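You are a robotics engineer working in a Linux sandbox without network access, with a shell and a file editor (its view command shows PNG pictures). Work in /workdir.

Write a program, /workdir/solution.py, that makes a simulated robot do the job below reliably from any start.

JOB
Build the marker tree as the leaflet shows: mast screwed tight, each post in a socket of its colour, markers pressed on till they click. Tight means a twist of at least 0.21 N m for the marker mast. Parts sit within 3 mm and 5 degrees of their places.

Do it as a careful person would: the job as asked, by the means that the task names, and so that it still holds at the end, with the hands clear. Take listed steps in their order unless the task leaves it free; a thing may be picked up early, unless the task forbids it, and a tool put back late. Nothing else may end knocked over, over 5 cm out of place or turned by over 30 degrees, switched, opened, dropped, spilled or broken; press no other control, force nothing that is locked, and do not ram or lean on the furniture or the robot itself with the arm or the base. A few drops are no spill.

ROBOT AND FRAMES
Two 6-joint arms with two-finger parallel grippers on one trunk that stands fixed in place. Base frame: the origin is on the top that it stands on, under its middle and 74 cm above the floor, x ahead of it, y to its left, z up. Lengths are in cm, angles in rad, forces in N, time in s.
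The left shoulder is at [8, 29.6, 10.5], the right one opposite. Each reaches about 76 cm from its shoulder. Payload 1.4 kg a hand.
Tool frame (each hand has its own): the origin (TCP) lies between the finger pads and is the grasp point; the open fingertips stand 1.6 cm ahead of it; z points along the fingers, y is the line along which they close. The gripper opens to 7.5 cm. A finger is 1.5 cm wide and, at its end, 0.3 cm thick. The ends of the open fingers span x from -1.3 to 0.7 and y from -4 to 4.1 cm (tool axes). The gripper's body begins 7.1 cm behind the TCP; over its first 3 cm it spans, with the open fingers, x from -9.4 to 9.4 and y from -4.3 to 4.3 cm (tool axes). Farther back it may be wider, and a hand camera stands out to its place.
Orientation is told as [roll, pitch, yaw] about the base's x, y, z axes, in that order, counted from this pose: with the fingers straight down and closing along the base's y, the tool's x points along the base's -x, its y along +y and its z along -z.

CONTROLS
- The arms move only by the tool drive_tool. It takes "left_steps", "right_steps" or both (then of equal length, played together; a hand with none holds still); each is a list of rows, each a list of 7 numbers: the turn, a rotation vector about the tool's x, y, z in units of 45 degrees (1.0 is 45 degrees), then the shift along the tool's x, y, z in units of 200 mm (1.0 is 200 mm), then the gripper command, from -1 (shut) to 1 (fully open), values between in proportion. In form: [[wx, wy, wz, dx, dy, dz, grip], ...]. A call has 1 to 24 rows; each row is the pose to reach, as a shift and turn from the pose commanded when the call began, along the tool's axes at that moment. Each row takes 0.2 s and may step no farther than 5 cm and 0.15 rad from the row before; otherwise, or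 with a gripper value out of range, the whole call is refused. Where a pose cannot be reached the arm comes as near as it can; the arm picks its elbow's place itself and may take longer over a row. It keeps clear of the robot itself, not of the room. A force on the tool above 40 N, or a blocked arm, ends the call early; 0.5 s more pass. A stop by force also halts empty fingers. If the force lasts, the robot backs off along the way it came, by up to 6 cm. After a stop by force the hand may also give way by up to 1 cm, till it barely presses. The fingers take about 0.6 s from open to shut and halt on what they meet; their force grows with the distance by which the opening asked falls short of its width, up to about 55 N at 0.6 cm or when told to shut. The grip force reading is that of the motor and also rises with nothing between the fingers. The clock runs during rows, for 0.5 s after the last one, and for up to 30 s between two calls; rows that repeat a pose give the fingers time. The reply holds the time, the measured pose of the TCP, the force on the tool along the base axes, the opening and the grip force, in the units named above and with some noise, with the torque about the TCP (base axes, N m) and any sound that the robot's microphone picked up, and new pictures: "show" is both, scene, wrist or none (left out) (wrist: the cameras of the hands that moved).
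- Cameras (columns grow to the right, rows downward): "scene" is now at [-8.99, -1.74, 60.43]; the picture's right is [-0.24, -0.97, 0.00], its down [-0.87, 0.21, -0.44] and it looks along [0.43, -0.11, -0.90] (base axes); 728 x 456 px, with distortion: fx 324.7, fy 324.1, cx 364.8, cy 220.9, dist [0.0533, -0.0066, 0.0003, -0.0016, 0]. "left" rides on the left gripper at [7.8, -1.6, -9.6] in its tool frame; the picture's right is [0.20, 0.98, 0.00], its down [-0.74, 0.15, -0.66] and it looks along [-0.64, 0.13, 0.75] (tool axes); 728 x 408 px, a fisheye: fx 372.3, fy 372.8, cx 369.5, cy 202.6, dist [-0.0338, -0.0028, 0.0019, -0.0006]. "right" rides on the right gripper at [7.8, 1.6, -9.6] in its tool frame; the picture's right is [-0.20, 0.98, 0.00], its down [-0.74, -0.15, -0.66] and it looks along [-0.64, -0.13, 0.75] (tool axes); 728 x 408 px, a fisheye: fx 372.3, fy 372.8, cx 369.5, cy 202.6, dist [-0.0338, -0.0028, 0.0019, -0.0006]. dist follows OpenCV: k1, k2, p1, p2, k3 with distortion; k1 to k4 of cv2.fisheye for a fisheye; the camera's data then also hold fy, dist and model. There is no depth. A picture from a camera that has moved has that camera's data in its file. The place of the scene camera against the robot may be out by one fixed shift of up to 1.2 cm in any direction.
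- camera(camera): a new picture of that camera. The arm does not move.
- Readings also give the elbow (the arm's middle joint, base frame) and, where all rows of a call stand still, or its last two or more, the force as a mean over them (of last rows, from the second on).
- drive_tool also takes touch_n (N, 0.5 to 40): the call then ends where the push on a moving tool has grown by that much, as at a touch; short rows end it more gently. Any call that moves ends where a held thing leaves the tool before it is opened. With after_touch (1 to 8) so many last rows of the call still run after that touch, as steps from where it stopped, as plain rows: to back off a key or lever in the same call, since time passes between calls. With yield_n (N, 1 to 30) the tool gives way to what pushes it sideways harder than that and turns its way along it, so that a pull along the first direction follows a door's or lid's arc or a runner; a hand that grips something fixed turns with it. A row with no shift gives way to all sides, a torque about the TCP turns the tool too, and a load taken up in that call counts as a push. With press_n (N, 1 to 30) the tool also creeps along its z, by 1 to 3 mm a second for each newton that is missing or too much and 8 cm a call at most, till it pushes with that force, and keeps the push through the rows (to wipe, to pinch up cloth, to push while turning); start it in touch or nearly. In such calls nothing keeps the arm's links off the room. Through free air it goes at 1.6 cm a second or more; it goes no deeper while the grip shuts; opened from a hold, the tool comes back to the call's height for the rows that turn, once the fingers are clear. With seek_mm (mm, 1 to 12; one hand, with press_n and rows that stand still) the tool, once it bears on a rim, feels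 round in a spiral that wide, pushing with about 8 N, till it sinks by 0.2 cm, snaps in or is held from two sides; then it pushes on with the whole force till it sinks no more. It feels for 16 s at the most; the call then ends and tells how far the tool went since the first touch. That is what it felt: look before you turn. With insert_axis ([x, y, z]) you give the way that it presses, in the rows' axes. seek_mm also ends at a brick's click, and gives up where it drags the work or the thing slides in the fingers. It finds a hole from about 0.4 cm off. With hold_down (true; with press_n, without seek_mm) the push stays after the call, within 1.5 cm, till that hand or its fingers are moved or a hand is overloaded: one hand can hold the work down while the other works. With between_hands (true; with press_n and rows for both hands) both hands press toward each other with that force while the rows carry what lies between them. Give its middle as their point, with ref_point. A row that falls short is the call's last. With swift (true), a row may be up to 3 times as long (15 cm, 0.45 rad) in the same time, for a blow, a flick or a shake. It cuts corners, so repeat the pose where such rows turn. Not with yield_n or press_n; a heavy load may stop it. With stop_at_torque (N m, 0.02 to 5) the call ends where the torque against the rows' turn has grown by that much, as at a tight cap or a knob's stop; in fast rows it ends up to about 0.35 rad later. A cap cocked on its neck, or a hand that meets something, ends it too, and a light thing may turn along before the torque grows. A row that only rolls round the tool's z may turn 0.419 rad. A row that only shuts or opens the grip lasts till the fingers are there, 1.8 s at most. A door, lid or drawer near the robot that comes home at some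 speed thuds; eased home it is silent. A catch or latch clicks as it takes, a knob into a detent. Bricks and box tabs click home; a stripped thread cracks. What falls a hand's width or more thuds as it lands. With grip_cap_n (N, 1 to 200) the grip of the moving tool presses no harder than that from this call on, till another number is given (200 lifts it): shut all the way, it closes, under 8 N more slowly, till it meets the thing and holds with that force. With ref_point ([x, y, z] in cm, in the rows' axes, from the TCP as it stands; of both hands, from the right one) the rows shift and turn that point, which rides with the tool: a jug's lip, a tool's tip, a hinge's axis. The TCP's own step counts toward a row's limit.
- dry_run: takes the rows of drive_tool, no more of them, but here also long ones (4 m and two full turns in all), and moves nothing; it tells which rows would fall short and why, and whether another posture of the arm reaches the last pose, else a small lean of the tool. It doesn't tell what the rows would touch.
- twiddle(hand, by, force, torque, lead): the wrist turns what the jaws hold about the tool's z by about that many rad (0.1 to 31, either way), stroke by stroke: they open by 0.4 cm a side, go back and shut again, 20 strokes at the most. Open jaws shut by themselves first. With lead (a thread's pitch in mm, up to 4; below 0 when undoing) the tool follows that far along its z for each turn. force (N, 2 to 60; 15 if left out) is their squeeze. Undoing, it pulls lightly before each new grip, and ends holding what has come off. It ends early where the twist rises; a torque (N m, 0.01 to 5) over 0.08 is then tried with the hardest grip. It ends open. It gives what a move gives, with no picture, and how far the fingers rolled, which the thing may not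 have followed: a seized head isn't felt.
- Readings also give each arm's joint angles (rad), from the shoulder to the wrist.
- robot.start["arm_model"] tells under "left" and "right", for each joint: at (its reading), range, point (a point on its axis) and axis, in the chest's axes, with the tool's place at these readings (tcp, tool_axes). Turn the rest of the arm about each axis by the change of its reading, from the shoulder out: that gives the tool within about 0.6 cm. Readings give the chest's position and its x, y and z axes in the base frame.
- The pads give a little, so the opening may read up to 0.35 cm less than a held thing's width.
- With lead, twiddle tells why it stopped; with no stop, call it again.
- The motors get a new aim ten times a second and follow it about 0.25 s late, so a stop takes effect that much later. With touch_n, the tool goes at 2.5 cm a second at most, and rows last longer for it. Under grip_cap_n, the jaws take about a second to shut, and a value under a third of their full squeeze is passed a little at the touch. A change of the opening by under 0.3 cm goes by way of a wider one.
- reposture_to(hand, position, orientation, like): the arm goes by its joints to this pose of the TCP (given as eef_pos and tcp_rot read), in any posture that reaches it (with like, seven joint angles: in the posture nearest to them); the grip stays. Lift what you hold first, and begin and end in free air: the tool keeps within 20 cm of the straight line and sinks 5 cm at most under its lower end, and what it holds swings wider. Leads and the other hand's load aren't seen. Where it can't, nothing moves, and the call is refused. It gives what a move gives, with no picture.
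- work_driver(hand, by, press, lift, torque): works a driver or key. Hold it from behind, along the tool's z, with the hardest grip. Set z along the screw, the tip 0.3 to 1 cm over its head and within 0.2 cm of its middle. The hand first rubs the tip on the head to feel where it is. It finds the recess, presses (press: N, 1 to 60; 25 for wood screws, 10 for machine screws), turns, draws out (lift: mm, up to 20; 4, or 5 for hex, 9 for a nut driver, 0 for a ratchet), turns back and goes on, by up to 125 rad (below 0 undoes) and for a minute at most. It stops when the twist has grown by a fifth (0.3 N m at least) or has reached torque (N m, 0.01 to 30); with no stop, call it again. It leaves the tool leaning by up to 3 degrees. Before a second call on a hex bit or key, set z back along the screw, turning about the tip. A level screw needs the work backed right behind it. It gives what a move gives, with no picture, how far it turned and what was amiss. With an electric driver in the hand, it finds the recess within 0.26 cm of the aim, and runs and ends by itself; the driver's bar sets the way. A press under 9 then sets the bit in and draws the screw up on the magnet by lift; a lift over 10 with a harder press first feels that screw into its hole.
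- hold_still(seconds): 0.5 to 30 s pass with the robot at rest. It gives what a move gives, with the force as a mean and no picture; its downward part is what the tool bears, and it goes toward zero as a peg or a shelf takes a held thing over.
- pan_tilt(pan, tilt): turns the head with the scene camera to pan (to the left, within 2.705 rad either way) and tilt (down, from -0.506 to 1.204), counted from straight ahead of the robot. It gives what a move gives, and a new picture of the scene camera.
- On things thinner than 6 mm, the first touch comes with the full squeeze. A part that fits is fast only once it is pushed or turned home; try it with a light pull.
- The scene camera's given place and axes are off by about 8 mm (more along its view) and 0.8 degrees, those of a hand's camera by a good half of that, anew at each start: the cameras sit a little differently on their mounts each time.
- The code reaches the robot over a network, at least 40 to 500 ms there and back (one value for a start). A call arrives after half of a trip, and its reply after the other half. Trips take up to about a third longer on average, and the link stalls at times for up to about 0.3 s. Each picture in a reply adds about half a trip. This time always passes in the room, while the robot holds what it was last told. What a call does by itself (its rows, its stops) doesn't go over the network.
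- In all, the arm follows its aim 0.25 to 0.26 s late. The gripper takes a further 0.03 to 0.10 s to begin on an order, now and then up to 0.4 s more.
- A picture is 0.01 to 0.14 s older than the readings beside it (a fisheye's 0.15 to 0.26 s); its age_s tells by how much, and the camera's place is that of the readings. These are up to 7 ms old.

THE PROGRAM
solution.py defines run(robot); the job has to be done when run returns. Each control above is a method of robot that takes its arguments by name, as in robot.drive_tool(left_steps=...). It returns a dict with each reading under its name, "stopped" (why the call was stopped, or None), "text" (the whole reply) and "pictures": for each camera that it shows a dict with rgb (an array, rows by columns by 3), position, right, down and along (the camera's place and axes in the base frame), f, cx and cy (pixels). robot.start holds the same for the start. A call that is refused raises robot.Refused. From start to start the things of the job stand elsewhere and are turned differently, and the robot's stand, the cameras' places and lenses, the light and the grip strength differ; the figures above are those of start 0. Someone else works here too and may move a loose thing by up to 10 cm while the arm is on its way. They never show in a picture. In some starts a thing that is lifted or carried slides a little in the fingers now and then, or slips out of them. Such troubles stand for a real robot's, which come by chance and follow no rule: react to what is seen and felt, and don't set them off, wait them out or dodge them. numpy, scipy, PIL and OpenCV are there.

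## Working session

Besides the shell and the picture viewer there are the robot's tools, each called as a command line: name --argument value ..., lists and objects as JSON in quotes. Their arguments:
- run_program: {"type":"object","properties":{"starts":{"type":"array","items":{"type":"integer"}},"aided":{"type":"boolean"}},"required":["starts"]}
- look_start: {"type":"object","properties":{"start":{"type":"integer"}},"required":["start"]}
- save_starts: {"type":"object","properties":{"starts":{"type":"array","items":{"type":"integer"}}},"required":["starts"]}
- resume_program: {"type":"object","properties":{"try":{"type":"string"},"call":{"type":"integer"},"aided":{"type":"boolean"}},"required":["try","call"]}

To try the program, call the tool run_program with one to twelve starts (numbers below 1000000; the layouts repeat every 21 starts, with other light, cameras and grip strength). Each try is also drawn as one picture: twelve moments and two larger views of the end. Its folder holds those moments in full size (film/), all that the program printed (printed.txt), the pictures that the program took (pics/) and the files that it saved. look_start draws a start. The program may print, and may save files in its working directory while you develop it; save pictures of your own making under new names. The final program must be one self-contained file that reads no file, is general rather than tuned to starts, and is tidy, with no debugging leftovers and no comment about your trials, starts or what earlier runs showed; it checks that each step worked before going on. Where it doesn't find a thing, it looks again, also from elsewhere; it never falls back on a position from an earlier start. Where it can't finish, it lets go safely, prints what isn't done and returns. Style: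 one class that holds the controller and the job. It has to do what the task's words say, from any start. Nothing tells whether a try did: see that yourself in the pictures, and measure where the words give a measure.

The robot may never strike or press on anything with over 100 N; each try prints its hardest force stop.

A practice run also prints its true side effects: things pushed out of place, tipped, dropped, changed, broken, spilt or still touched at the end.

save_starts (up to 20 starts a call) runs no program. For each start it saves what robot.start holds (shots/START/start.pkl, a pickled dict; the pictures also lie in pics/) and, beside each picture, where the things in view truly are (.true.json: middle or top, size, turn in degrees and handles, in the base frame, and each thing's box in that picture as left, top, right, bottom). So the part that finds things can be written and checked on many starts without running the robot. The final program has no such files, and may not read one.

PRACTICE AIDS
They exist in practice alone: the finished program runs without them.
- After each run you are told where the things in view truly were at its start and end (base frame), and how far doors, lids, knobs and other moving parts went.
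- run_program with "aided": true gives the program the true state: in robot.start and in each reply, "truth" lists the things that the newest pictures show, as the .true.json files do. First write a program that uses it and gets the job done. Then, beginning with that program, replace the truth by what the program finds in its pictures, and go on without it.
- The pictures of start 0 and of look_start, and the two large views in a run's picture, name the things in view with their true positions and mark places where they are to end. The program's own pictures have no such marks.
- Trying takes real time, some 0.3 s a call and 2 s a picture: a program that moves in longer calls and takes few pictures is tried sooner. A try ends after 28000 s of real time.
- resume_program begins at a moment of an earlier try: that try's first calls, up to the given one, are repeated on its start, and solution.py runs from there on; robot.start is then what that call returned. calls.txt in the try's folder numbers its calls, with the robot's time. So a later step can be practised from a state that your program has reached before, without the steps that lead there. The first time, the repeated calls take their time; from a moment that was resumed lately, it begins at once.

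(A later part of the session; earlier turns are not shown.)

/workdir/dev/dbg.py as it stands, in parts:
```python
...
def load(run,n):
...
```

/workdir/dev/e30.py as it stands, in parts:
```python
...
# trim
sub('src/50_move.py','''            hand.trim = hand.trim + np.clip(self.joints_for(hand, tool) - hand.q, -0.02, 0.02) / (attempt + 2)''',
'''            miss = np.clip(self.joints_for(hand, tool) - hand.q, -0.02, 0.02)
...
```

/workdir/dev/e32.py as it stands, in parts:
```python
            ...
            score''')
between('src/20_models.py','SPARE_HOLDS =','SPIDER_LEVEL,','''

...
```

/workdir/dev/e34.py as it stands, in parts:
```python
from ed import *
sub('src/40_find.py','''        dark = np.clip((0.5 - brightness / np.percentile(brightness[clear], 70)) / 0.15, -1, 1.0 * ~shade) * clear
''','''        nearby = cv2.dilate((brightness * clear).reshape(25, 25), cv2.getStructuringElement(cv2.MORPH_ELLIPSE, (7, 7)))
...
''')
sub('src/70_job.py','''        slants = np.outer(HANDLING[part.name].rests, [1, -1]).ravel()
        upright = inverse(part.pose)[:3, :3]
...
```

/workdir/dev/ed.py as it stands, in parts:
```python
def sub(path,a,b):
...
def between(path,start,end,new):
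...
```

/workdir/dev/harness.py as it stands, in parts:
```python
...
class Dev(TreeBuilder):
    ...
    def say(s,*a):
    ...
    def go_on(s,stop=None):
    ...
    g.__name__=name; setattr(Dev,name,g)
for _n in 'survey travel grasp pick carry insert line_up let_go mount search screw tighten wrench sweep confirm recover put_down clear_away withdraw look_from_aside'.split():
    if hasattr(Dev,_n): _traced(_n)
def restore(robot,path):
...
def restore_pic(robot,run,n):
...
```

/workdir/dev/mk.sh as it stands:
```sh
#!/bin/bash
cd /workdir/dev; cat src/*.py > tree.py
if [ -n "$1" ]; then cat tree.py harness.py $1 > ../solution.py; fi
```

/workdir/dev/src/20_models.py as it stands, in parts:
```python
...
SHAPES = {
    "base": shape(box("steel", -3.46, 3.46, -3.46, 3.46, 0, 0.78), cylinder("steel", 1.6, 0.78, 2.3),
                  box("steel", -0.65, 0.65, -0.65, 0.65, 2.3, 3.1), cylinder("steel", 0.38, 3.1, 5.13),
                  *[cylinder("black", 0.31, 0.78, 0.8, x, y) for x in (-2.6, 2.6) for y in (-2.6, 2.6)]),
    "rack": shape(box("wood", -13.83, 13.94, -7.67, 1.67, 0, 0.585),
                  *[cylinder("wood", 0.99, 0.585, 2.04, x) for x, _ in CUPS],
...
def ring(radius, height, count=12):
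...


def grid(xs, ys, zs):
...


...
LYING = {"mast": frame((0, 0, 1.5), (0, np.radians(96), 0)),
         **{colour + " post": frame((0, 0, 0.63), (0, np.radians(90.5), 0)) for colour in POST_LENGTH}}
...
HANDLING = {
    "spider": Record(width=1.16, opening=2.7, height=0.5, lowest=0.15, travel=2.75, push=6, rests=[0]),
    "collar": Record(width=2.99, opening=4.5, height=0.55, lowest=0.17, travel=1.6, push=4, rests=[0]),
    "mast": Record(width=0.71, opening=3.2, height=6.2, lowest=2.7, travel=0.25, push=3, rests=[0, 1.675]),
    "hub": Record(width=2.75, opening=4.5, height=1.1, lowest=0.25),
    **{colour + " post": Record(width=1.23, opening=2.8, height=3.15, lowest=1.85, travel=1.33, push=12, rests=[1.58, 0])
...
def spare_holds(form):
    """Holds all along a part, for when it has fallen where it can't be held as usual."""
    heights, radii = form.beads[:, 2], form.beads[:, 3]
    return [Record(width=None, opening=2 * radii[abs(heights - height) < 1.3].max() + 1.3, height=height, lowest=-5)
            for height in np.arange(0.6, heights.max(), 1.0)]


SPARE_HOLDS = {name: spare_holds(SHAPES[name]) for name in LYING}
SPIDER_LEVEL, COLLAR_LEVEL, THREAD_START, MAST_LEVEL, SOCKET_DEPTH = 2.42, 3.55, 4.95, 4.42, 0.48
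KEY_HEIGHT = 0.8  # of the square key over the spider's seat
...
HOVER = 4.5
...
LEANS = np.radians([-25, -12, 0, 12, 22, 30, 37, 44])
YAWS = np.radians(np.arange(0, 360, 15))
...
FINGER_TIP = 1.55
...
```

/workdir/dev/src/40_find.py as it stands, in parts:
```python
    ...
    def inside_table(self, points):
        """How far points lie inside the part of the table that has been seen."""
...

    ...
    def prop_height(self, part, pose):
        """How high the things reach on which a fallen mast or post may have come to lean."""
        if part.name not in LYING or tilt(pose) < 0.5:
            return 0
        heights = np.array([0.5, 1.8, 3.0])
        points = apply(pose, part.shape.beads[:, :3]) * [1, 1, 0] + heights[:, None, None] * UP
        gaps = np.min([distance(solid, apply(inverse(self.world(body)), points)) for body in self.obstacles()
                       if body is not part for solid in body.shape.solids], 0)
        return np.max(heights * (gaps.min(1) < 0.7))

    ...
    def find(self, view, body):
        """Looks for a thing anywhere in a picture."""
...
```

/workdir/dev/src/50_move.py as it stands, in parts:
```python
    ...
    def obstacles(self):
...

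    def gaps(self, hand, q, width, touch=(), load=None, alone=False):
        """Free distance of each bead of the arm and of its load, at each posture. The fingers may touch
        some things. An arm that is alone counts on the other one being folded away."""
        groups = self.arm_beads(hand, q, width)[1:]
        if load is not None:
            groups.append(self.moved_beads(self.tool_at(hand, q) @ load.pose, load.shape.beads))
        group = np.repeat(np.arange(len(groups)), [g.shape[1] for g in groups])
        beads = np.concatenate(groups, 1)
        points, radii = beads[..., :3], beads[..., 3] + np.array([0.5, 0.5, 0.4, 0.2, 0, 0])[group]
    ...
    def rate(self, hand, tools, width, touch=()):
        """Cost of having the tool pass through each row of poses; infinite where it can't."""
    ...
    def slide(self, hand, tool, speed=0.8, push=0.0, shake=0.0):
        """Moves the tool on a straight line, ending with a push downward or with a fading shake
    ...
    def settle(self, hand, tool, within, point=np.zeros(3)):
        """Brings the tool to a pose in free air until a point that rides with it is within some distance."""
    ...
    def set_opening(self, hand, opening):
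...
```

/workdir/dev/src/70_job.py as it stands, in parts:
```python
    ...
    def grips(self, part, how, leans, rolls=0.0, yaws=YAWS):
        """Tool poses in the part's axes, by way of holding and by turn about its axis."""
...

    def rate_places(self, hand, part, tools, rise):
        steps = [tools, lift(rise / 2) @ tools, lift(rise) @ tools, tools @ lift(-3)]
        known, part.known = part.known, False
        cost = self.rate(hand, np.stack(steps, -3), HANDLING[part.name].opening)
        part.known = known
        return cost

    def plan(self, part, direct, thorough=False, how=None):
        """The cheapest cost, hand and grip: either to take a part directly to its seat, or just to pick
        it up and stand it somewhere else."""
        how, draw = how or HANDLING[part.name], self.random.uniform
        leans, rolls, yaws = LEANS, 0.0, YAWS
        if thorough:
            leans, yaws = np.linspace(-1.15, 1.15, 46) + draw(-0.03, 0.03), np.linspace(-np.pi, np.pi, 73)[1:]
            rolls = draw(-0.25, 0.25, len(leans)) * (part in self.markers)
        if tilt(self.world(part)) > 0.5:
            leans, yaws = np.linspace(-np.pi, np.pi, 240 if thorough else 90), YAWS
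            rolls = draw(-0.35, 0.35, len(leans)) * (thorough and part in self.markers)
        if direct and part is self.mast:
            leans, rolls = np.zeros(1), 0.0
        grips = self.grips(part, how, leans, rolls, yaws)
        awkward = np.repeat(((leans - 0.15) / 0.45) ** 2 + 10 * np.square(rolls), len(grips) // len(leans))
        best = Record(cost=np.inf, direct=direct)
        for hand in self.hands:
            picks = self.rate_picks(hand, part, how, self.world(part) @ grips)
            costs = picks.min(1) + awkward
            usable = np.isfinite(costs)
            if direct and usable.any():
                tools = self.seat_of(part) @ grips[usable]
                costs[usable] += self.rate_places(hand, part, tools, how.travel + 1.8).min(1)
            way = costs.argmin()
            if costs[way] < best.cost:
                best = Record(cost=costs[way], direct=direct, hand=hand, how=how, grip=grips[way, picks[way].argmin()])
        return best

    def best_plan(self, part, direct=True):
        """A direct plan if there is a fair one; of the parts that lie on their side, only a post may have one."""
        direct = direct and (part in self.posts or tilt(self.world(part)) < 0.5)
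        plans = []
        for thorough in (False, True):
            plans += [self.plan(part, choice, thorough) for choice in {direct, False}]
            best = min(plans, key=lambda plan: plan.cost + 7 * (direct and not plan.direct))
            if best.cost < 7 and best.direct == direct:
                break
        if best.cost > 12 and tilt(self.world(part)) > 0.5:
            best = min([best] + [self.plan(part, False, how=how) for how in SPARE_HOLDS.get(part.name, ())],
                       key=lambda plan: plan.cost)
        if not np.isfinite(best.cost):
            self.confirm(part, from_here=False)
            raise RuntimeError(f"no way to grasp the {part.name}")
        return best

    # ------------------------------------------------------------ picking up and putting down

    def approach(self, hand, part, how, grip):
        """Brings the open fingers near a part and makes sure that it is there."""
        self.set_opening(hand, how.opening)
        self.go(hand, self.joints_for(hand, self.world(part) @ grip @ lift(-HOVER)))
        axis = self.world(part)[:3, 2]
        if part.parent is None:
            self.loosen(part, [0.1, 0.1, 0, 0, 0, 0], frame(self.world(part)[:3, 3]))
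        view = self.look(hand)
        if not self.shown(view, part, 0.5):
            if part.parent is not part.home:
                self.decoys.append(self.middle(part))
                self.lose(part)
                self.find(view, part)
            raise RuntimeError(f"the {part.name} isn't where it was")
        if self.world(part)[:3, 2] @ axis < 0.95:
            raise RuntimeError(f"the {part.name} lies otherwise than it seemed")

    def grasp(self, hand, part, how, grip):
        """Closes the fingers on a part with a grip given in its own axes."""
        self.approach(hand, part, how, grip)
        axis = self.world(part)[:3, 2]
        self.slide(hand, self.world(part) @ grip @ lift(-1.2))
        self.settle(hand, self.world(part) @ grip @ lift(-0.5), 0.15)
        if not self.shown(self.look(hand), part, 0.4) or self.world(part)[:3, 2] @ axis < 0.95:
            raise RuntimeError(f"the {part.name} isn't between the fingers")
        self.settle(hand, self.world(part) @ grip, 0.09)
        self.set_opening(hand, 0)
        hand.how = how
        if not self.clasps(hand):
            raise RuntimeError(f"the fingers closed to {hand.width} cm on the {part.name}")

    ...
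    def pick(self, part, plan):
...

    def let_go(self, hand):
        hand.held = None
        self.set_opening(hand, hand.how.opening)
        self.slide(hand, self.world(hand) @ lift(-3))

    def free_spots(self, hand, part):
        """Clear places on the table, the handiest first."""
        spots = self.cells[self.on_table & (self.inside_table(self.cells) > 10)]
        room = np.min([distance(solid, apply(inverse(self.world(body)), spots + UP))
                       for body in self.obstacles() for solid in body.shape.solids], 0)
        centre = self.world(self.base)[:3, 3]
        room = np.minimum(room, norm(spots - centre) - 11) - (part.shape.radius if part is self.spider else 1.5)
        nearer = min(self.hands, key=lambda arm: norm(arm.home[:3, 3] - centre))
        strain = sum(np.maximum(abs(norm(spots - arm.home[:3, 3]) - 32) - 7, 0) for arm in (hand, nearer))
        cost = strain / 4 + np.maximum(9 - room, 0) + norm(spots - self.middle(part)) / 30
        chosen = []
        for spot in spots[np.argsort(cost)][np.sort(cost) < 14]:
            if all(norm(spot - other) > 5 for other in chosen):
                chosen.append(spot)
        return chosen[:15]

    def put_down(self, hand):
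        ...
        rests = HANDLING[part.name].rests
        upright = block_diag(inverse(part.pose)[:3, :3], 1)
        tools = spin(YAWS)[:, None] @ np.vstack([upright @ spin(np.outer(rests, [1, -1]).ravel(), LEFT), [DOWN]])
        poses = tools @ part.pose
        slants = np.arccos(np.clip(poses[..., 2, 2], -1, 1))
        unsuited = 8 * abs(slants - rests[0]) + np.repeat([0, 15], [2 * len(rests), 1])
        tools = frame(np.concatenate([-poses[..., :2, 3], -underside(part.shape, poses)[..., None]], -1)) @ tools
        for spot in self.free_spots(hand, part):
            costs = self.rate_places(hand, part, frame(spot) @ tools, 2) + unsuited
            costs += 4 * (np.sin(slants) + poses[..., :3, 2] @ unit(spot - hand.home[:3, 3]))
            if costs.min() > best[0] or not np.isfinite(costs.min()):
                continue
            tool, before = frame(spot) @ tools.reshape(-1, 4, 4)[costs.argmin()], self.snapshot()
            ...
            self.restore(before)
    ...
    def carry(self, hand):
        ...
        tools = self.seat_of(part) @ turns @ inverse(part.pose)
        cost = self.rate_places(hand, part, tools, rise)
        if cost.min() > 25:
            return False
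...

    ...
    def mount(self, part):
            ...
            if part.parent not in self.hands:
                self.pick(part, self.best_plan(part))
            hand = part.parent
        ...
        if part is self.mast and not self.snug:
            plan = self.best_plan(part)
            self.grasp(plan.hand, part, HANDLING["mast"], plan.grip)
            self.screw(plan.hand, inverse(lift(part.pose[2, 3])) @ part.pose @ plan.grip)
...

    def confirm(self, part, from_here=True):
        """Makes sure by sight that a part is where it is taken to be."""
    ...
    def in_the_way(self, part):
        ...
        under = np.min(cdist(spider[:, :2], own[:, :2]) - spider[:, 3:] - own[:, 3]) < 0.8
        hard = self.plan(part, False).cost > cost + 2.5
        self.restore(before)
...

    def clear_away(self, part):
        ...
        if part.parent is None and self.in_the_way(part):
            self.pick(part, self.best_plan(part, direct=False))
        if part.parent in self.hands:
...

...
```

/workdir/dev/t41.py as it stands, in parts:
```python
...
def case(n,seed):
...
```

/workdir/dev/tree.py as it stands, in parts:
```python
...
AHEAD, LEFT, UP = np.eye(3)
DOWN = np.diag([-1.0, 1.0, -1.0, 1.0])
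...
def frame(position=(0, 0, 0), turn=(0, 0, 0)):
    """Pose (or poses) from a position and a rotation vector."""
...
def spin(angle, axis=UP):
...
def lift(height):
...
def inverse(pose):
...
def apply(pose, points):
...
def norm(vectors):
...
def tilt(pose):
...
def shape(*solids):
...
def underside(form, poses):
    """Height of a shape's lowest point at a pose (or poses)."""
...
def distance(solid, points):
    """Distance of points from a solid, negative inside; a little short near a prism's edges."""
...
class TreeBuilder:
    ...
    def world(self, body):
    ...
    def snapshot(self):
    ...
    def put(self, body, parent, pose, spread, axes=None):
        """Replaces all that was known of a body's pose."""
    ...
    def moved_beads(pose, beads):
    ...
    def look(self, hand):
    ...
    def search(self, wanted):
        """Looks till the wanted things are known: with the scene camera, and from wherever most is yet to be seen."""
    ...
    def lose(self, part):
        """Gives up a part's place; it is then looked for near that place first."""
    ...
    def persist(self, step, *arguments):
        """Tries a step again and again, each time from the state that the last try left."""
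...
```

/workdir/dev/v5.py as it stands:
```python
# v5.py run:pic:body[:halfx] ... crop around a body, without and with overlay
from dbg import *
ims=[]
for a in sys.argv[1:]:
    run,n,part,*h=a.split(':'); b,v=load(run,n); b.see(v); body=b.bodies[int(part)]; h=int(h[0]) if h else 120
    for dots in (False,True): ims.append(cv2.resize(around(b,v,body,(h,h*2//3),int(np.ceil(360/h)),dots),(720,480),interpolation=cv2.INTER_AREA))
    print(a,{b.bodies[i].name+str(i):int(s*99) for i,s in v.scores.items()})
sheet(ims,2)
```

```bash
cd /workdir/dev; cp -r src src_031; python - <<'E'
from ed import *
sub('src/50_move.py','''    def gaps(self, hand, q, width''','''    def room_at(self, points, part):
        """Distance of points from each solid of all that stands around a part."""
        return np.array([distance(solid, apply(inverse(self.world(body)), points))
                         for body in self.obstacles() if body is not part for solid in body.shape.solids])

    def gaps(self, hand, q, width''')
sub('src/40_find.py','''        gaps = np.min([distance(solid, apply(inverse(self.world(body)), points)) for body in self.obstacles()
                       if body is not part for solid in body.shape.solids], 0)
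        return np.max(heights * (gaps.min(1) < 0.7))''','''        return np.max(heights * (self.room_at(points, part).min((0, 2)) < 0.7))''')
sub('src/70_job.py','''        room = np.min([distance(solid, apply(inverse(self.world(body)), spots + UP))
                       for body in self.obstacles() for solid in body.shape.solids], 0)
        centre = self.world(self.base)[:3, 3]
        room = np.minimum(room, norm(spots - centre) - 11) - (part.shape.radius if part is self.spider else 1.5)
''','''        centre = self.world(self.base)[:3, 3]
        room = np.minimum(self.room_at(spots + UP, part).min(0), norm(spots - centre) - 11)
        room -= part.shape.radius if part is self.spider else 1.5
''')
sub('src/70_job.py','''    def rate_places(self, hand, part, tools, rise):''','''    def rate_places(self, hand, part, how, tools, rise):''')
sub('src/70_job.py','''np.stack(steps, -3), HANDLING[part.name].opening)''','''np.stack(steps, -3), how.opening)''')
sub('src/70_job.py','''self.rate_places(hand, part, tools, how.travel + 1.8)''','''self.rate_places(hand, part, how, tools, how.travel + 1.8)''')
sub('src/70_job.py','''self.rate_places(hand, part, frame(spot) @ tools, 2)''','''self.rate_places(hand, part, hand.how, frame(spot) @ tools, 2)''')
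sub('src/70_job.py','''self.rate_places(hand, part, tools, rise)
''','''self.rate_places(hand, part, hand.how, tools, rise)
''')
between('src/70_job.py','''        leans, rolls, yaws = LEANS, 0.0, YAWS
''','''        grips = self.grips(part, how, leans, rolls, yaws)
''','''        leans, yaws = LEANS, YAWS
        if thorough:
            leans, yaws = np.linspace(-1.15, 1.15, 46) + draw(-0.03, 0.03), np.linspace(-np.pi, np.pi, 73)[1:]
        if tilt(self.world(part)) > 0.5:
            leans, yaws = np.linspace(-np.pi, np.pi, 240 if thorough else 90), YAWS
        if direct and part is self.mast:
            leans = np.zeros(1)
        rolls = draw(-1, 1, len(leans)) * (thorough and part in self.markers) * (0.3 if how.width else 0.7)
''')
between('src/70_job.py','''        if best.cost > 12 and tilt(self.world(part)) > 0.5:
''','''    # ------------------------------------------------------------ picking up and putting down
''','''        if best.cost > 12 and part.parent is None:
            spare = [self.plan(part, False, part in self.markers, how) for how in SPARE_HOLDS.get(part.name, ())]
            best = min([best] + spare, key=lambda plan: plan.cost)
        if not np.isfinite(best.cost):
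            self.confirm(part, from_here=False)
            if part.parent is None and part is not self.spider and self.top_of(part)[2] < 3.5:
                self.drag(part)
            raise RuntimeError(f"no way to grasp the {part.name}")
        return best

    def top_of(self, part):
        """The point over a part's thickest place, level with its top."""
        pose, beads = self.world(part), part.shape.beads
        return apply(pose, beads[beads[:, 3].argmax(), :3])[0] * [1, 1, 0] - underside(part.shape, DOWN @ pose) * UP

    def plan_drag(self, part):
        """The cheapest cost, hand, tool pose and shift by which a fingertip can draw a part to a better place."""
        pose, before, draw, count = self.world(part), self.snapshot(), self.random.uniform, 2500
        turns = spin(draw(0, 7, count)) @ spin(draw(0.1, 1.1, count), LEFT) @ spin(draw(0, 7, count)) @ DOWN
        corners = apply(turns, grid((-0.53, 0.64), (-0.28, 0.28), FINGER_TIP))
        aside = self.random.choice(np.vstack([np.zeros((8, 3)), ring(1.1, 0)]), count) * (part is self.collar)
        tools = frame(self.top_of(part) + aside - corners[np.arange(count), corners[..., 2].argmin(1)]) @ turns
        steps, awkward = np.stack([tools, tools @ lift(-HOVER)], 1), 5 * norm(aside)
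        choices = [np.argsort(self.rate(hand, steps, 0, [part]) + awkward)[:25] for hand in self.hands]
        beads, best = self.moved_beads(pose, part.shape.beads), Record(cost=np.inf)
        for shift in np.vstack([ring(length, 0) for length in (2.5, 5, 8)]):
            path = np.linspace(0, 1, 5)[:, None] * shift
            room = (self.room_at(beads[:, :3] + path[:, None], part) - beads[:, 3]).min(-1)
            if np.any(room < np.minimum(room[:, :1], 0.4) - 0.1) or self.inside_table(pose[:3, 3] + shift) < 4:
                continue
            self.put(part, None, frame(shift) @ pose, np.zeros(6))
            onward = min(self.plan(part, False).cost, 30) + norm(shift) / 2
            self.restore(before)
            for hand, some in zip(self.hands, choices):
                ways = np.concatenate([steps[some], frame(path[1:]) @ tools[some, None]], 1)
                costs = self.rate(hand, ways, 0, [part]) + awkward[some] + onward
                if costs.min() < best.cost:
                    best = Record(cost=costs.min(), hand=hand, tool=tools[some[costs.argmin()]], shift=shift)
        return best

''')
sub('src/70_job.py','''    def let_go(self, hand):''','''    def drag(self, part):
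        """Presses a corner of the shut fingers on a part that can't be grasped, and draws it along."""
        plan = self.plan_drag(part)
        if not np.isfinite(plan.cost):
            return
        hand, grip = plan.hand, frame(-self.top_of(part)) @ plan.tool
        self.approach(hand, part, 0, inverse(self.world(part)) @ plan.tool)
        self.settle(hand, frame(self.top_of(part) + 0.7 * UP) @ grip, 0.15)
        self.look(hand)
        tool = frame(self.top_of(part)) @ grip
        self.settle(hand, lift(0.3) @ tool, 0.1)
        self.slide(hand, tool, 0.15, push=4)
        self.slide(hand, frame(plan.shift) @ tool, 0.4, push=4)
        self.lose(part)
        self.slide(hand, self.world(hand) @ lift(-3))
        self.find(self.look(hand), part)

    def let_go(self, hand):''')
sub('src/70_job.py','''    def approach(self, hand, part, how, grip):
        """Brings the open fingers near a part and makes sure that it is there."""
        self.set_opening(hand, how.opening)''','''    def approach(self, hand, part, opening, grip):
        """Brings the fingers near a part and makes sure that it is there."""
        self.set_opening(hand, opening)''')
sub('src/70_job.py','''self.approach(hand, part, how, grip)''','''self.approach(hand, part, how.opening, grip)''')
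sub('src/70_job.py','''hard = self.plan(part, False).cost > cost + 2.5''','''hard = self.plan(part, False).cost > min(cost + 2.5, 20)''')
sub('src/20_models.py','''    """Holds all along a part, for when it has fallen where it can't be held as usual."""
    heights, radii = form.beads[:, 2], form.beads[:, 3]
    return [Record(width=None, opening=2 * radii[abs(heights - height) < 1.3].max() + 1.3, height=height, lowest=-5)
            for height in np.arange(0.6, heights.max(), 1.0)]


SPARE_HOLDS = {name: spare_holds(SHAPES[name]) for name in LYING}
''','''    """Holds all along a slender part."""
    heights, radii = form.beads[:, 2], form.beads[:, 3]
    return [Record(width=None, opening=2 * radii[abs(heights - height) < 1.3].max() + 1.3, height=height, lowest=-5)
            for height in np.arange(0.6, heights.max(), 1.0)]


SPARE_HOLDS = {  # for a part that has come to be where it can't be held as usual
    **{name: spare_holds(SHAPES[name]) for name in LYING},
    **{name: [Record(width=None, opening=how.width + 0.65, height=how.height, lowest=0.05)] * 3
       for name, how in HANDLING.items() if "marker" in name}}
''')
sub('harness.py',"put_down clear_away","put_down drag plan_drag clear_away")
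E
./mk.sh; cat > t44.py <<'E'
from t41 import *
R=[r for r in pickle.load(open('moved.pkl','rb')) if r[4]>15]
def job2(r):
    b,part=case(*r[0]); out=[]; t=time.process_time()
    def drag(part):
        p=b.plan_drag(part); out.append(f'drag {p.cost:.0f}'+(f' {p.hand.name} {p.shift.round(1)} z {p.tool[:3,2].round(2)} aside {norm((p.tool[:3,3]+1.55*p.tool[:3,2]-b.top_of(part))[:2]):.1f}' if np.isfinite(p.cost) else ''))
    b.drag=drag
    try: p=b.best_plan(part); out.append(f'{p.cost:.0f} {p.how.width}')
    except RuntimeError: pass
    return f'{r[0]} {r[1]} {r[2]} {r[3]} t{np.degrees(tilt(b.world(part))):.0f} {r[4]:.0f} | '+' | '.join(out)+f' cpu {time.process_time()-t:.0f}'
if __name__=='__main__':
    for x in Pool(2).imap(job2,sorted(R,key=lambda r:(r[1],r[3]))):
        if x: print(x,flush=True)
E
OMP_NUM_THREADS=1 timeout 570 python t44.py
```

```text
(6, 38) collar [11.3 26. ] 6.6 t0 inf | drag 7 left [ 4.3 -2.5  0. ] z [-0.42  0.49 -0.76] aside 0.7 cpu 4
(6, 20) collar [12.3 33.5] 7.2 t0 inf | drag 5 left [4.3 2.5 0. ] z [-0.62 -0.03 -0.78] aside 0.5 cpu 4
(16, 12) collar [  1.7 -23.9] 7.4 t0 inf | drag 7 right [-5.  0.  0.] z [ 0.21 -0.15 -0.97] aside 0.6 cpu 4
(16, 11) collar [  3.9 -22.8] 7.5 t0 inf | drag 8 right [-2.5  4.3  0. ] z [ 0.27 -0.5  -0.82] aside 0.7 cpu 6
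(9, 4) collar [13.8 30.3] 7.8 t0 inf | drag 4 left [2.2 1.2 0. ] z [-0.47 -0.1  -0.87] aside 0.5 cpu 4
(16, 1) collar [  5.2 -22.2] 7.8 t0 inf | drag 15 right [-2.5  4.3  0. ] z [ 0.29 -0.36 -0.89] aside 1.1 cpu 6
(16, 5) collar [  7.6 -22.3] 7.9 t0 inf | drag inf cpu 7
(13, 2) collar [  7.2 -20.7] 9.3 t0 inf | drag 4 right [-1.2  2.2  0. ] z [-0.28 -0.28 -0.92] aside 0.7 cpu 6
(0, 27) collar [ 8.6 21. ] 9.4 t0 inf | drag 23 left [ 4.3 -2.5  0. ] z [ 0.27  0.28 -0.92] aside 1.6 cpu 6
(16, 21) collar [ 12.3 -22.5] 9.8 t0 inf | 32 2.99 cpu 5
(6, 30) collar [13.6 36.6] 10.1 t0 26 | 25 2.99 cpu 2
(8, 25) collar [ 6.5 19.5] 10.5 t0 inf | drag inf cpu 5
(2, 23) collar [-8.3 -3.3] 30.2 t0 25 | 31 2.99 cpu 4
(7, 13) collar [45.4 28.3] 39.5 t0 inf | 32 2.99 cpu 1
(4, 30) mast [ 9.3 37. ] 7.8 t0 inf |  cpu 1
(18, 20) mast [ 6.8 20. ] 10.1 t0 inf | 2 None cpu 1
(5, 29) small marker [  5.8 -36.4] 6.4 t0 inf | drag inf cpu 7
(16, 9) small marker [ 10.1 -35.9] 7.1 t0 inf | drag 30 right [ 2.5 -4.3  0. ] z [-0.14  0.43 -0.89] aside 0.7 cpu 10
(20, 12) small marker [  3.4 -23.1] 7.3 t0 inf | drag 10 right [-2.5  4.3  0. ] z [ 0.57  0.2  -0.79] aside 0.7 cpu 11
(5, 26) small marker [ 10.4 -36.1] 7.6 t0 inf | drag 33 right [5. 0. 0.] z [-0.14  0.43 -0.89] aside 0.7 cpu 8
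(10, 19) small marker [ 6.2 22.4] 7.6 t0 inf | drag inf cpu 9
(18, 14) small marker [  8.1 -22. ] 8.3 t0 inf | drag inf cpu 10
(4, 0) small marker [  9.7 -22.3] 8.6 t0 inf | drag 29 right [2.2 1.2 0. ] z [ 0.01 -0.47 -0.88] aside 0.7 cpu 12
(15, 28) small marker [ 6.4 21.2] 8.8 t0 inf | drag inf cpu 12
(20, 27) small marker [  7.2 -21. ] 9.1 t0 inf | drag inf cpu 12
(3, 9) small marker [  4.4 -20.6] 9.6 t0 inf | drag inf cpu 11
(16, 23) small marker [ 12.2 -22.7] 9.6 t0 inf | drag inf cpu 20
(17, 5) small marker [ 35.4 -17.9] 31.8 t0 inf | 7 None cpu 16
(11, 6) small marker [ 35.5 -17.1] 32.2 t0 26 | 6 1.908 cpu 7
(17, 18) small marker [ 37.2 -50.9] 37.5 t153 21 | 21 1.908 cpu 2
(17, 39) small marker [ 48.1 -39.5] 43.1 t153 28 | 25 None cpu 2
(17, 19) small marker [ 48.  -39.9] 43.2 t153 26 | 24 1.908 cpu 2
(17, 8) small marker [ 44.4 -54.4] 45.5 t153 21 | 21 1.908 cpu 2
(11, 9) small marker [ 48. -12.] 45.7 t0 inf | drag 3 left [-2.2 -1.2  0. ] z [ 0.55 -0.33 -0.77] aside 0.5 cpu 8
(13, 13) small marker [ 51.  -17.5] 46.7 t0 16 | 15 1.908 cpu 5
(17, 33) small marker [ 48.8 -51.5] 47.9 t153 22 | 22 1.908 cpu 2
(17, 6) small marker [ 48.1 -54.9] 48.9 t153 21 | 21 1.908 cpu 2
(0, 0) small marker [ 51.6 -10. ] 49.8 t0 17 | 15 None cpu 4
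(11, 20) small marker [ 69.8 -25.7] 64.0 t0 inf | 35 None cpu 1
(14, 6) small marker [ 72.1 -33.2] 66.2 t0 inf | 35 None cpu 1
(14, 38) small marker [ 72.9 -31.2] 66.9 t0 inf | drag inf cpu 1
(11, 16) small marker [ 73.8 -42.6] 69.0 t0 22 | 11 1.908 cpu 0
(11, 31) small marker [ 77.3 -33.5] 71.4 t0 inf | 32 None cpu 0
(13, 25) small marker [ 78.3 -33.2] 72.3 t0 inf | 30 None cpu 0
(13, 0) small marker [ 76.6 -47. ] 72.6 t0 inf | 31 None cpu 0
```

```bash
cd /workdir/dev; python - <<'E'
from ed import *
between('src/70_job.py','''        if not np.isfinite(best.cost):
            self.confirm(part, from_here=False)
''','''    def top_of(''','''        return best

    def workable_plan(self, part, direct=True):
        """A plan for picking a part up. A low one that lies too awkwardly is first drawn to a better place."""
        plan = self.best_plan(part, direct)
        if plan.cost > 18 and part.parent is None and part is not self.spider and self.top_of(part)[2] < 3.5:
            drag = self.plan_drag(part)
            if drag.cost + (6 if part is self.collar else 25) < plan.cost:
                self.drag(part, drag)
                plan = self.best_plan(part, direct)
        if not np.isfinite(plan.cost):
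            self.confirm(part, from_here=False)
            raise RuntimeError(f"no way to grasp the {part.name}")
        return plan

''')
sub('src/70_job.py','''    def drag(self, part):
        """Presses a corner of the shut fingers on a part that can't be grasped, and draws it along."""
        plan = self.plan_drag(part)
        if not np.isfinite(plan.cost):
            return
''','''    def drag(self, part, plan):
        """Presses a corner of the shut fingers on a part, and draws it along."""
''')
sub('src/70_job.py','''        self.find(self.look(hand), part)

    def let_go''','''        self.find(self.look(hand), part)
        self.search([part])

    def let_go''')
sub('src/70_job.py','self.pick(part, self.best_plan(part))','self.pick(part, self.workable_plan(part))')
sub('src/70_job.py','plan = self.best_plan(part)\n','plan = self.workable_plan(part)\n')
sub('src/70_job.py','self.best_plan(part, direct=False)','self.workable_plan(part, direct=False)')
sub('src/20_models.py','lowest=0.05)] * 3','lowest=0.05)] * 8')
E
./mk.sh; cat x13.py; cat x10.py; ls ../runs/031_start79; grep -n "" ../runs/031_start79/calls.txt | sed -n 28,38p | cut -c1-150
```

```text
def run(robot):
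    d=restore_pic(robot,'027_start12',95); h=d.hands[0]; p=h.held; how=HANDLING[p.name]
    d.check_load(h); print(d.off(h),d.terr(p))
    c=d.seat_of(p)[:3,3]
    v=d.see(d.pan(np.arctan2(c[1],c[0]+15),1.1)); print('scene',v.scores.get(p.number),d.off(h),d.terr(p))
    tried=[]
    for k in range(3):
        v=d.take_best_view([d.other(h)],c[None],np.ones(1),tried)
        if v is not None: d.see(v); print('other',norm(d.relative(v.camera,p)[0][:3,3]),v.scores.get(p.number),d.off(h),d.terr(p))
    d.insert(h); print('in',d.off(h),d.terr(p))
def run(robot):
    d=restore(robot,'/workdir/runs/018_start1/ck_marker0.pkl'); h=d.hands[1]; rng=np.random.default_rng(1)
    try:
        d.slide(h,lift(3)@d.world(h))
        n=0
        while n<8:
            a=rng.uniform(-1.7,-.9); r=rng.uniform(22,50)
            T=frame((6+r*np.cos(a),-30+r*np.sin(a),rng.uniform(4,12)),(0,0,a+rng.uniform(-1.6,1.6)))@frame(turn=(0,-rng.uniform(-.2,.6),0))@DOWN
            if not np.isfinite(d.rate(h,np.array([[T,lift(3)@T,lift(-1)@T]]),3.4)[0]): continue
            n+=1; d.travel(h,d.joints_for(h,lift(3)@T)); out=[]
            for z in (2,1.3,.9,.65,.45,.3,.15,0,0,0):
                G=lift(z)@T; q=d.joints_for(h,G)+h.command-h.q
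                d.play(h,h.command+ease(3)[:,None]*(q-h.command)); e=(d.world(h)[:3,3]-G[:3,3])*100
                out.append(f'{e[0]:3.0f},{e[1]:3.0f},{e[2]:3.0f}')
            print(f'{r:.0f}',' |'.join(out))
    except Exception: d.say(_tb.format_exc()); print(_tb.format_exc())
calls.txt
ck_spid.pkl
ck_survey.pkl
film
film.png
pics
printed.txt
solution.py
trace.txt
v
28:28 80.7 s drive_tool
29:29 83.7 s drive_tool
30:30 83.8 s camera
31:31 85.7 s drive_tool
32:32 91.5 s drive_tool
33:33 93.0 s drive_tool
34:34 93.0 s camera
35:35 95.7 s drive_tool
36:36 99.3 s drive_tool
37:37 99.4 s camera
38:38 101.8 s drive_tool
```

```bash
cd /workdir/dev; cat > x14.py <<'E'
def run(robot):
    d=restore_pic(robot,'031_start79',15)
    try:
        d.persist(d.clear_away,d.collar); d.persist(d.clear_away,d.small[1]); d.go_on('coll')
    except Exception: _tb.print_exc(); d.say(_tb.format_exc())
E
./mk.sh x14.py
```

```text
(no output)
```

resume_program --try "031_start79" --call 34 --aided true

```text
start 79: the program ran to its end; ended at 437 s after 137 calls; force stops 0; side effects: none; picture: runs/032_start79/film.png
truly, at the start (base frame, cm): marker spider middle [27.3, -6.0, 1.0], turned 157.0 degrees; clamp collar middle [10.0, -18.8, 0.5], turned -95.0 degrees; red post middle [24.0, -35.7, 3.5], turned -90.0 degrees; blue post middle [24.0, -55.3, 5.6], turned -90.0 degrees; yellow post middle [24.0, -45.5, 4.5], turned -90.0 degrees; red post middle [24.0, -50.4, 3.5], turned -90.0 degrees; blue post middle [24.0, -40.6, 5.6], turned -90.0 degrees; yellow post middle [24.0, -60.2, 4.5], turned -90.0 degrees; marker mast middle [12.8, -0.5, 5.4], turned -153.0 degrees; small marker middle [18.8, -46.1, 1.6], turned 133.0 degrees; small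 marker middle [30.5, -20.5, 1.0], turned -127.0 degrees; small marker middle [30.9, -29.9, 1.0], turned -159.0 degrees; small marker middle [12.0, -66.7, 1.0], turned 30.0 degrees; small marker middle [36.7, -52.8, 1.0], turned -169.0 degrees; large marker middle [14.5, 12.9, 1.5], turned -73.0 degrees; leaflet middle [53.7, -33.9, 13.3], turned -84.0 degrees
truly, at the end (base frame, cm): marker spider middle [21.8, -23.4, 3.4], turned -90.0 degrees; clamp collar middle [21.8, -22.6, 4.1], turned -93.0 degrees; red post middle [24.0, -35.7, 3.5], turned -90.0 degrees; blue post middle [24.0, -55.3, 5.6], turned -90.0 degrees; yellow post middle [24.0, -45.5, 4.5], turned -90.0 degrees; red post middle [24.0, -50.4, 3.5], turned -90.0 degrees; blue post middle [24.0, -40.6, 5.6], turned -90.0 degrees; yellow post middle [24.0, -60.2, 4.5], turned -90.0 degrees; marker mast middle [12.8, -0.5, 5.4], turned -153.0 degrees; small marker middle [18.8, -46.1, 1.6], turned 133.0 degrees; small marker middle [15.0, -31.8, 1.0], turned 101.0 degrees; small marker middle [35.6, -41.8, 1.0], turned -169.0 degrees; small marker middle [30.9, -29.9, 1.0], turned -159.0 degrees; small marker middle [12.0, -66.7, 1.0], turned 30.0 degrees; small marker middle [36.7, -52.8, 1.0], turned -169.0 degrees; large marker middle [14.5, 12.9, 1.5], turned -73.0 degrees
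[41] grasp: the collar isn't where it was
[59] clear_away: no way to grasp the collar
[72] clear_away: no way to grasp the collar
end 437s calls 171 pics 50 hitches 3
```

```bash
cd /workdir/dev; head -95 ../runs/032_start79/trace.txt | cut -c1-190
```

```text
[34 93s] clear_away coll
[34 93s]   plan coll relay   3.3 left z [-0.49 -0.49 -0.72] x [ 0.51  0.51 -0.69] cpu 0.1
[34 93s]   plan coll relay   19.8 left z [-0.6  -0.34 -0.72] x [ 0.63  0.36 -0.69] cpu 0.1
[34 93s]   plan coll relay   3.3 left z [-0.49 -0.49 -0.72] x [ 0.51  0.51 -0.69] cpu 0.1
[34 93s]   pick coll .
[34 93s]     grasp left coll . [ 0.51 -0.51  1.66]
[35 95s]       travel righ [-1.2  -0.14  1.64  1.39  1.57 -0.  ]
[37 103s]       travel left [ 1.28  0.49  1.56  0.62  0.91 -0.93]
[41 114s]       pic 16 left fing:89 base:51 rack:57 foot:84 coll:9 rp21:64 bp22:74 yp23:69 rp24:92 bp25:72 yp26:67 sm30:99 sm31:99 sm32:79
[41 114s]       found coll [ 11.72 -24.52  -0.  ] 0.91 tilt 0
[41 114s]       RAISE the collar isn't where it was
[41 114s] recover
[41 114s] clear_away coll
[41 114s]   plan coll relay   inf  cpu 0.1
[41 114s]   plan coll relay   inf  cpu 0.1
[41 114s]   plan coll relay   inf  cpu 0.1
[41 114s]   plan coll relay thorough  inf  cpu 1.4
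[41 114s]   plan_drag coll
[41 114s]     plan coll relay   3.1 right z [-0.35  0.24 -0.91] x [-0.75  0.51  0.42] cpu 0.1
[41 114s]     plan coll relay   1.9 right z [-0.21  0.02 -0.98] x [-0.98  0.08  0.21] cpu 0.1
[41 114s]     plan coll relay   1.9 right z [ 0.  0. -1.] x [-0.98 -0.18 -0.  ] cpu 0.1
[41 114s]     plan coll relay   2.1 right z [-0.2  -0.04 -0.98] x [-0.96 -0.18  0.21] cpu 0.1
[41 114s]     plan coll relay   inf  cpu 0.1
[41 114s]     plan coll relay   27.2 right z [-0.4   0.14 -0.91] x [-0.85  0.3   0.42] cpu 0.1
[41 114s]     plan coll relay   3.1 right z [-0.4   0.14 -0.91] x [-0.85  0.3   0.42] cpu 0.1
[41 114s]     plan coll relay   1.3 right z [ 0.21 -0.02 -0.98] x [-0.98  0.08 -0.21] cpu 0.1
[41 114s]     plan coll relay   1.2 right z [ 0.2   0.04 -0.98] x [-0.96 -0.18 -0.21] cpu 0.1
[41 114s]     plan coll relay   1.5 right z [ 0.  0. -1.] x [-0.9  -0.43 -0.  ] cpu 0.1
[41 114s]     plan coll relay   inf  cpu 0.1
[41 114s]     plan coll relay   12.3 right z [-0.17  0.12 -0.98] x [-0.81  0.55  0.21] cpu 0.1
[41 114s]     plan coll relay   1.1 right z [ 0.2   0.04 -0.98] x [-0.96 -0.18 -0.21] cpu 0.1
[41 114s]     plan coll relay   1.3 right z [ 0.16  0.13 -0.98] x [-0.74 -0.63 -0.21] cpu 0.1
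[41 114s]     -> . cpu 2.7
[41 114s]   drag coll .
[42 121s]     travel left [1.26 0.46 1.82 0.06 1.25 1.26]
[45 129s]     pic 17 left fing:3 base:0 rack:67 foot:85 coll:83 rp21:72 bp22:73 yp23:66 rp24:60 sm29:90 sm31:83
[46 134s]     slide {'shake': 0.008} miss [-0.01  0.02  0.04] F [0.5 0.6 0.3] w 0.01 
[47 134s]     pic 18 left fing:6 rack:51 foot:88 coll:77 rp21:80 bp22:76 sm29:99 sm31:76
[48 138s]     slide {'shake': 0.008} miss [-0.11  0.09 -0.09] F [ 0.   0.6 -0.3] w 0.01 
[49 141s]     slide {'shake': 0.008} miss [ 0.06 -0.04  0.02] F [ 0.1 -0.5 -1. ] w 0.01 
[50 143s]     slide {'push': 4} miss [ 0.02  0.22 -0.21] F [0.6 0.1 4.5] w 0.01 
[51 145s]     slide {'push': 4} miss [-0.55  0.38 -1.04] F [-0.6 -2.6  2.2] w 0.01 
[52 147s]     slide  miss [ 0.05 -0.18 -0.24] F [ 0.2 -2.  -0.4] w 0.01 
[53 147s]     pic 19 left fing:3 base:63 rack:82 foot:81 rp21:82 bp22:80 yp23:78 rp24:72 bp25:64 sm31:59
[53 147s]     found coll [ 11.71 -24.7    0.  ] 0.81 tilt 0
[53 147s]     search (coll)
[53 147s]   plan coll relay   inf  cpu 0.1
[53 147s]   plan coll relay thorough  inf  cpu 1.4
[53 147s]   confirm coll
[53 147s]     travel righ [ 1.82 -0.4   1.8   1.46  1.18  0.23]
[56 161s]     pic 20 right fing:49 base:0 foot:71 spid:96 mast:96
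[56 161s]     travel righ [-0.89 -0.66  2.26  1.19  1.03  0.57]
[59 173s]     pic 21 right fing:92 rack:99 foot:66 coll:60 rp21:95 bp22:87 yp23:99 sm27:99 sm29:99 sm31:99
[59 173s]   RAISE no way to grasp the collar
[59 173s] recover
[59 173s] clear_away coll
[59 173s]   plan coll relay   inf  cpu 0.1
[59 173s]   plan coll relay   inf  cpu 0.1
[59 173s]   plan coll relay   inf  cpu 0.1
[59 173s]   plan coll relay thorough  inf  cpu 1.4
[59 173s]   plan_drag coll
[59 173s]     plan coll relay   4.4 right z [-0.35  0.24 -0.91] x [-0.74  0.52  0.42] cpu 0.1
[59 173s]     plan coll relay   1.9 right z [-0.21  0.02 -0.98] x [-0.97  0.09  0.21] cpu 0.1
[59 173s]     plan coll relay   2.0 right z [-0.2  -0.04 -0.98] x [-0.96 -0.17  0.21] cpu 0.1
[59 173s]     plan coll relay   2.4 right z [-0.2  -0.04 -0.98] x [-0.96 -0.17  0.21] cpu 0.1
[59 173s]     plan coll relay   inf  cpu 0.1
[59 173s]     plan coll relay   inf  cpu 0.1
[59 173s]     plan coll relay   3.1 right z [-0.4   0.15 -0.91] x [-0.85  0.31  0.42] cpu 0.1
[59 173s]     plan coll relay   1.4 right z [ 0.21 -0.02 -0.98] x [-0.97  0.09 -0.21] cpu 0.1
[59 173s]     plan coll relay   1.3 right z [ 0.2   0.04 -0.98] x [-0.96 -0.17 -0.21] cpu 0.1
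[59 173s]     plan coll relay   1.6 right z [ 0.  0. -1.] x [-0.91 -0.42 -0.  ] cpu 0.1
[59 173s]     plan coll relay   inf  cpu 0.1
[59 173s]     plan coll relay   11.8 right z [-0.17  0.12 -0.98] x [-0.8   0.56  0.21] cpu 0.1
[59 173s]     plan coll relay   1.1 right z [ 0.2   0.04 -0.98] x [-0.96 -0.17 -0.21] cpu 0.1
[59 173s]     plan coll relay   1.3 right z [ 0.  0. -1.] x [-0.77 -0.64 -0.  ] cpu 0.1
[59 173s]     -> . cpu 2.9
[59 173s]   drag coll .
[59 173s]     travel righ [-1.2  -0.14  1.64  1.39  1.57 -0.  ]
[60 181s]     travel left [1.33 0.4  1.89 0.01 1.44 1.27]
[62 182s]     pic 22 left fing:5 base:15 rack:70 foot:85 coll:80 rp21:89 bp22:84 yp23:95 sm29:99 sm31:93
[63 187s]     slide {'shake': 0.008} miss [-0.07  0.01  0.03] F [1.1 0.  0.2] w 0.01 
[64 187s]     pic 23 left fing:3 rack:84 foot:88 coll:67 rp21:80 bp22:98 sm29:99 sm31:81
[65 191s]     slide {'shake': 0.008} miss [-0.09  0.05 -0.07] F [ 0.4  1.1 -0.5] w 0.01 
[66 194s]     slide {'shake': 0.008} miss [-0.03  0.03 -0.09] F [-0.3  0.3  1. ] w 0.01 
[67 196s]     slide {'push': 4} miss [-0.06  0.39 -0.25] F [-0.7 -1.4  4.3] w 0.01 
[68 198s]     slide {'push': 4} miss [-0.35  0.58 -1.03] F [-1.3  1.   2.5] w 0.01 
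[69 200s]     slide  miss [ 0.13 -0.14 -0.2 ] F [-1.4 -1.4 -0.8] w 0.01 
[70 200s]     pic 24 left fing:3 base:55 rack:74 foot:81 rp21:92 bp22:82 yp23:81 rp24:97 sm27:99 sm31:79
[70 200s]     found coll [ 11.96 -24.43  -0.  ] 0.82 tilt 0
[70 200s]     search (coll)
[70 200s]   plan coll relay   inf  cpu 0.1
[70 200s]   plan coll relay thorough  inf  cpu 1.6
[70 200s]   confirm coll
[70 200s]     travel left [1.12 0.42 1.38 1.17 1.06 1.34]
[72 206s]     pic 25 left fing:2 base:59 rack:95 foot:87 foot:92 spid:99 mast:93 coll:89 rp21:95 bp22:98 yp23:97 rp24:94 bp25:99 yp26:99 lm20:80 sm27:99 sm28:99 sm29:99 sm30:99 sm31:99
```

```bash
cd /workdir/dev; sed -n 96,150p ../runs/032_start79/trace.txt | grep -v "  plan coll" | cut -c1-190; rm -f a.png; OMP_NUM_THREADS=1 python v5.py 032_start79:18:18 032_start79:23:18 >/dev/null
```

```text
[72 206s]   RAISE no way to grasp the collar
[72 206s] recover
[73 208s] clear_away coll
[73 208s]   plan_drag coll
[73 208s]     -> . cpu 3.2
[73 208s]   drag coll .
[74 214s]     travel left [ 1.24  0.43  2.09 -0.46  1.16  0.92]
[76 218s]     pic 26 left fing:4 base:33 rack:46 foot:83 coll:87 rp21:67 bp22:84 yp23:73 rp24:55 bp25:67 yp26:78 sm30:84 sm31:86
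[77 223s]     slide {'shake': 0.008} miss [-0.01  0.03 -0.18] F [-1.2  0.1 -0.7] w 0.0 
[78 223s]     pic 27 left fing:3 base:3 rack:82 foot:83 coll:87 bp22:82 yp23:76 rp24:72 bp25:80 yp26:92 sm30:91 sm31:93
[79 227s]     slide {'shake': 0.008} miss [-0.02 -0.01 -0.05] F [ 0.4 -0.7 -0.2] w 0.0 
[80 228s]     slide {'push': 4} miss [-0.12  0.33 -0.36] F [-0.9  2.2  4.6] w 0.0 
[81 231s]     slide {'push': 4} miss [-0.64  0.09 -0.41] F [-1.1 -1.3  2.8] w 0.0 
[82 232s]     slide  miss [ 0.03 -0.07 -0.25] F [-0.4 -1.3 -1.6] w 0.0 
[83 232s]     pic 28 left fing:4 base:15 rack:70 foot:78 rp21:75 bp22:83 yp23:80 rp24:61 bp25:66 yp26:73 sm30:99 sm31:93
[83 232s]     found coll [ 13.78 -21.94  -0.  ] 0.82 tilt 0
[83 232s]     search (coll)
[83 232s]   pick coll .
[83 232s]     grasp righ coll . [-0.2   0.    1.72]
[83 232s]       travel left [-1.2  -0.14  1.64  1.39  1.57 -0.  ]
[86 246s]       travel righ [ 0.67 -0.53  2.45  1.17  1.53  0.53]
[88 251s]       pic 29 right fing:94 base:60 foot:75 spid:98 mast:80 coll:88 sm28:92
[89 253s]       slide  miss [0.09 0.05 0.25] F [ 0.7 -0.6  1.1] w 4.5 
[90 257s]       slide {'shake': 0.008} miss [ 0.01 -0.03 -0.04] F [ 0.5 -1.  -0.9] w 4.5 
[91 257s]       pic 30 right fing:95 base:47 foot:83 spid:97 coll:79
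[92 261s]       slide {'shake': 0.008} miss [-0.01 -0.    0.06] F [ 1.9 -0.4 -0.2] w 4.5 
[94 264s]     slide  miss [-0.06 -0.04 -0.14] F [ 0.8 -1.8 -1. ] w 2.84 
[95 264s]     pic 31 right coll:82 fing:98 base:50 foot:81 spid:97 mast:86
[95 264s]       held [-0.22 -0.02  1.78] [ 0. -0. -1.]   E[-0.   0.1 -0. ] t0/0 
[95 264s]   put_down righ
[95 264s]     travel righ [-1.73  0.14  1.98  0.94  1.56  0.09]
[98 278s]     slide {'shake': 0.008} miss [-0.03 -0.09  0.  ] F [-0.3 -0.2 -0.4] w 2.84 
[99 280s]     slide {'push': 3.5} miss [-0.09  0.05 -0.  ] F [ 0.5 -0.9  3.6] w 2.84 
```

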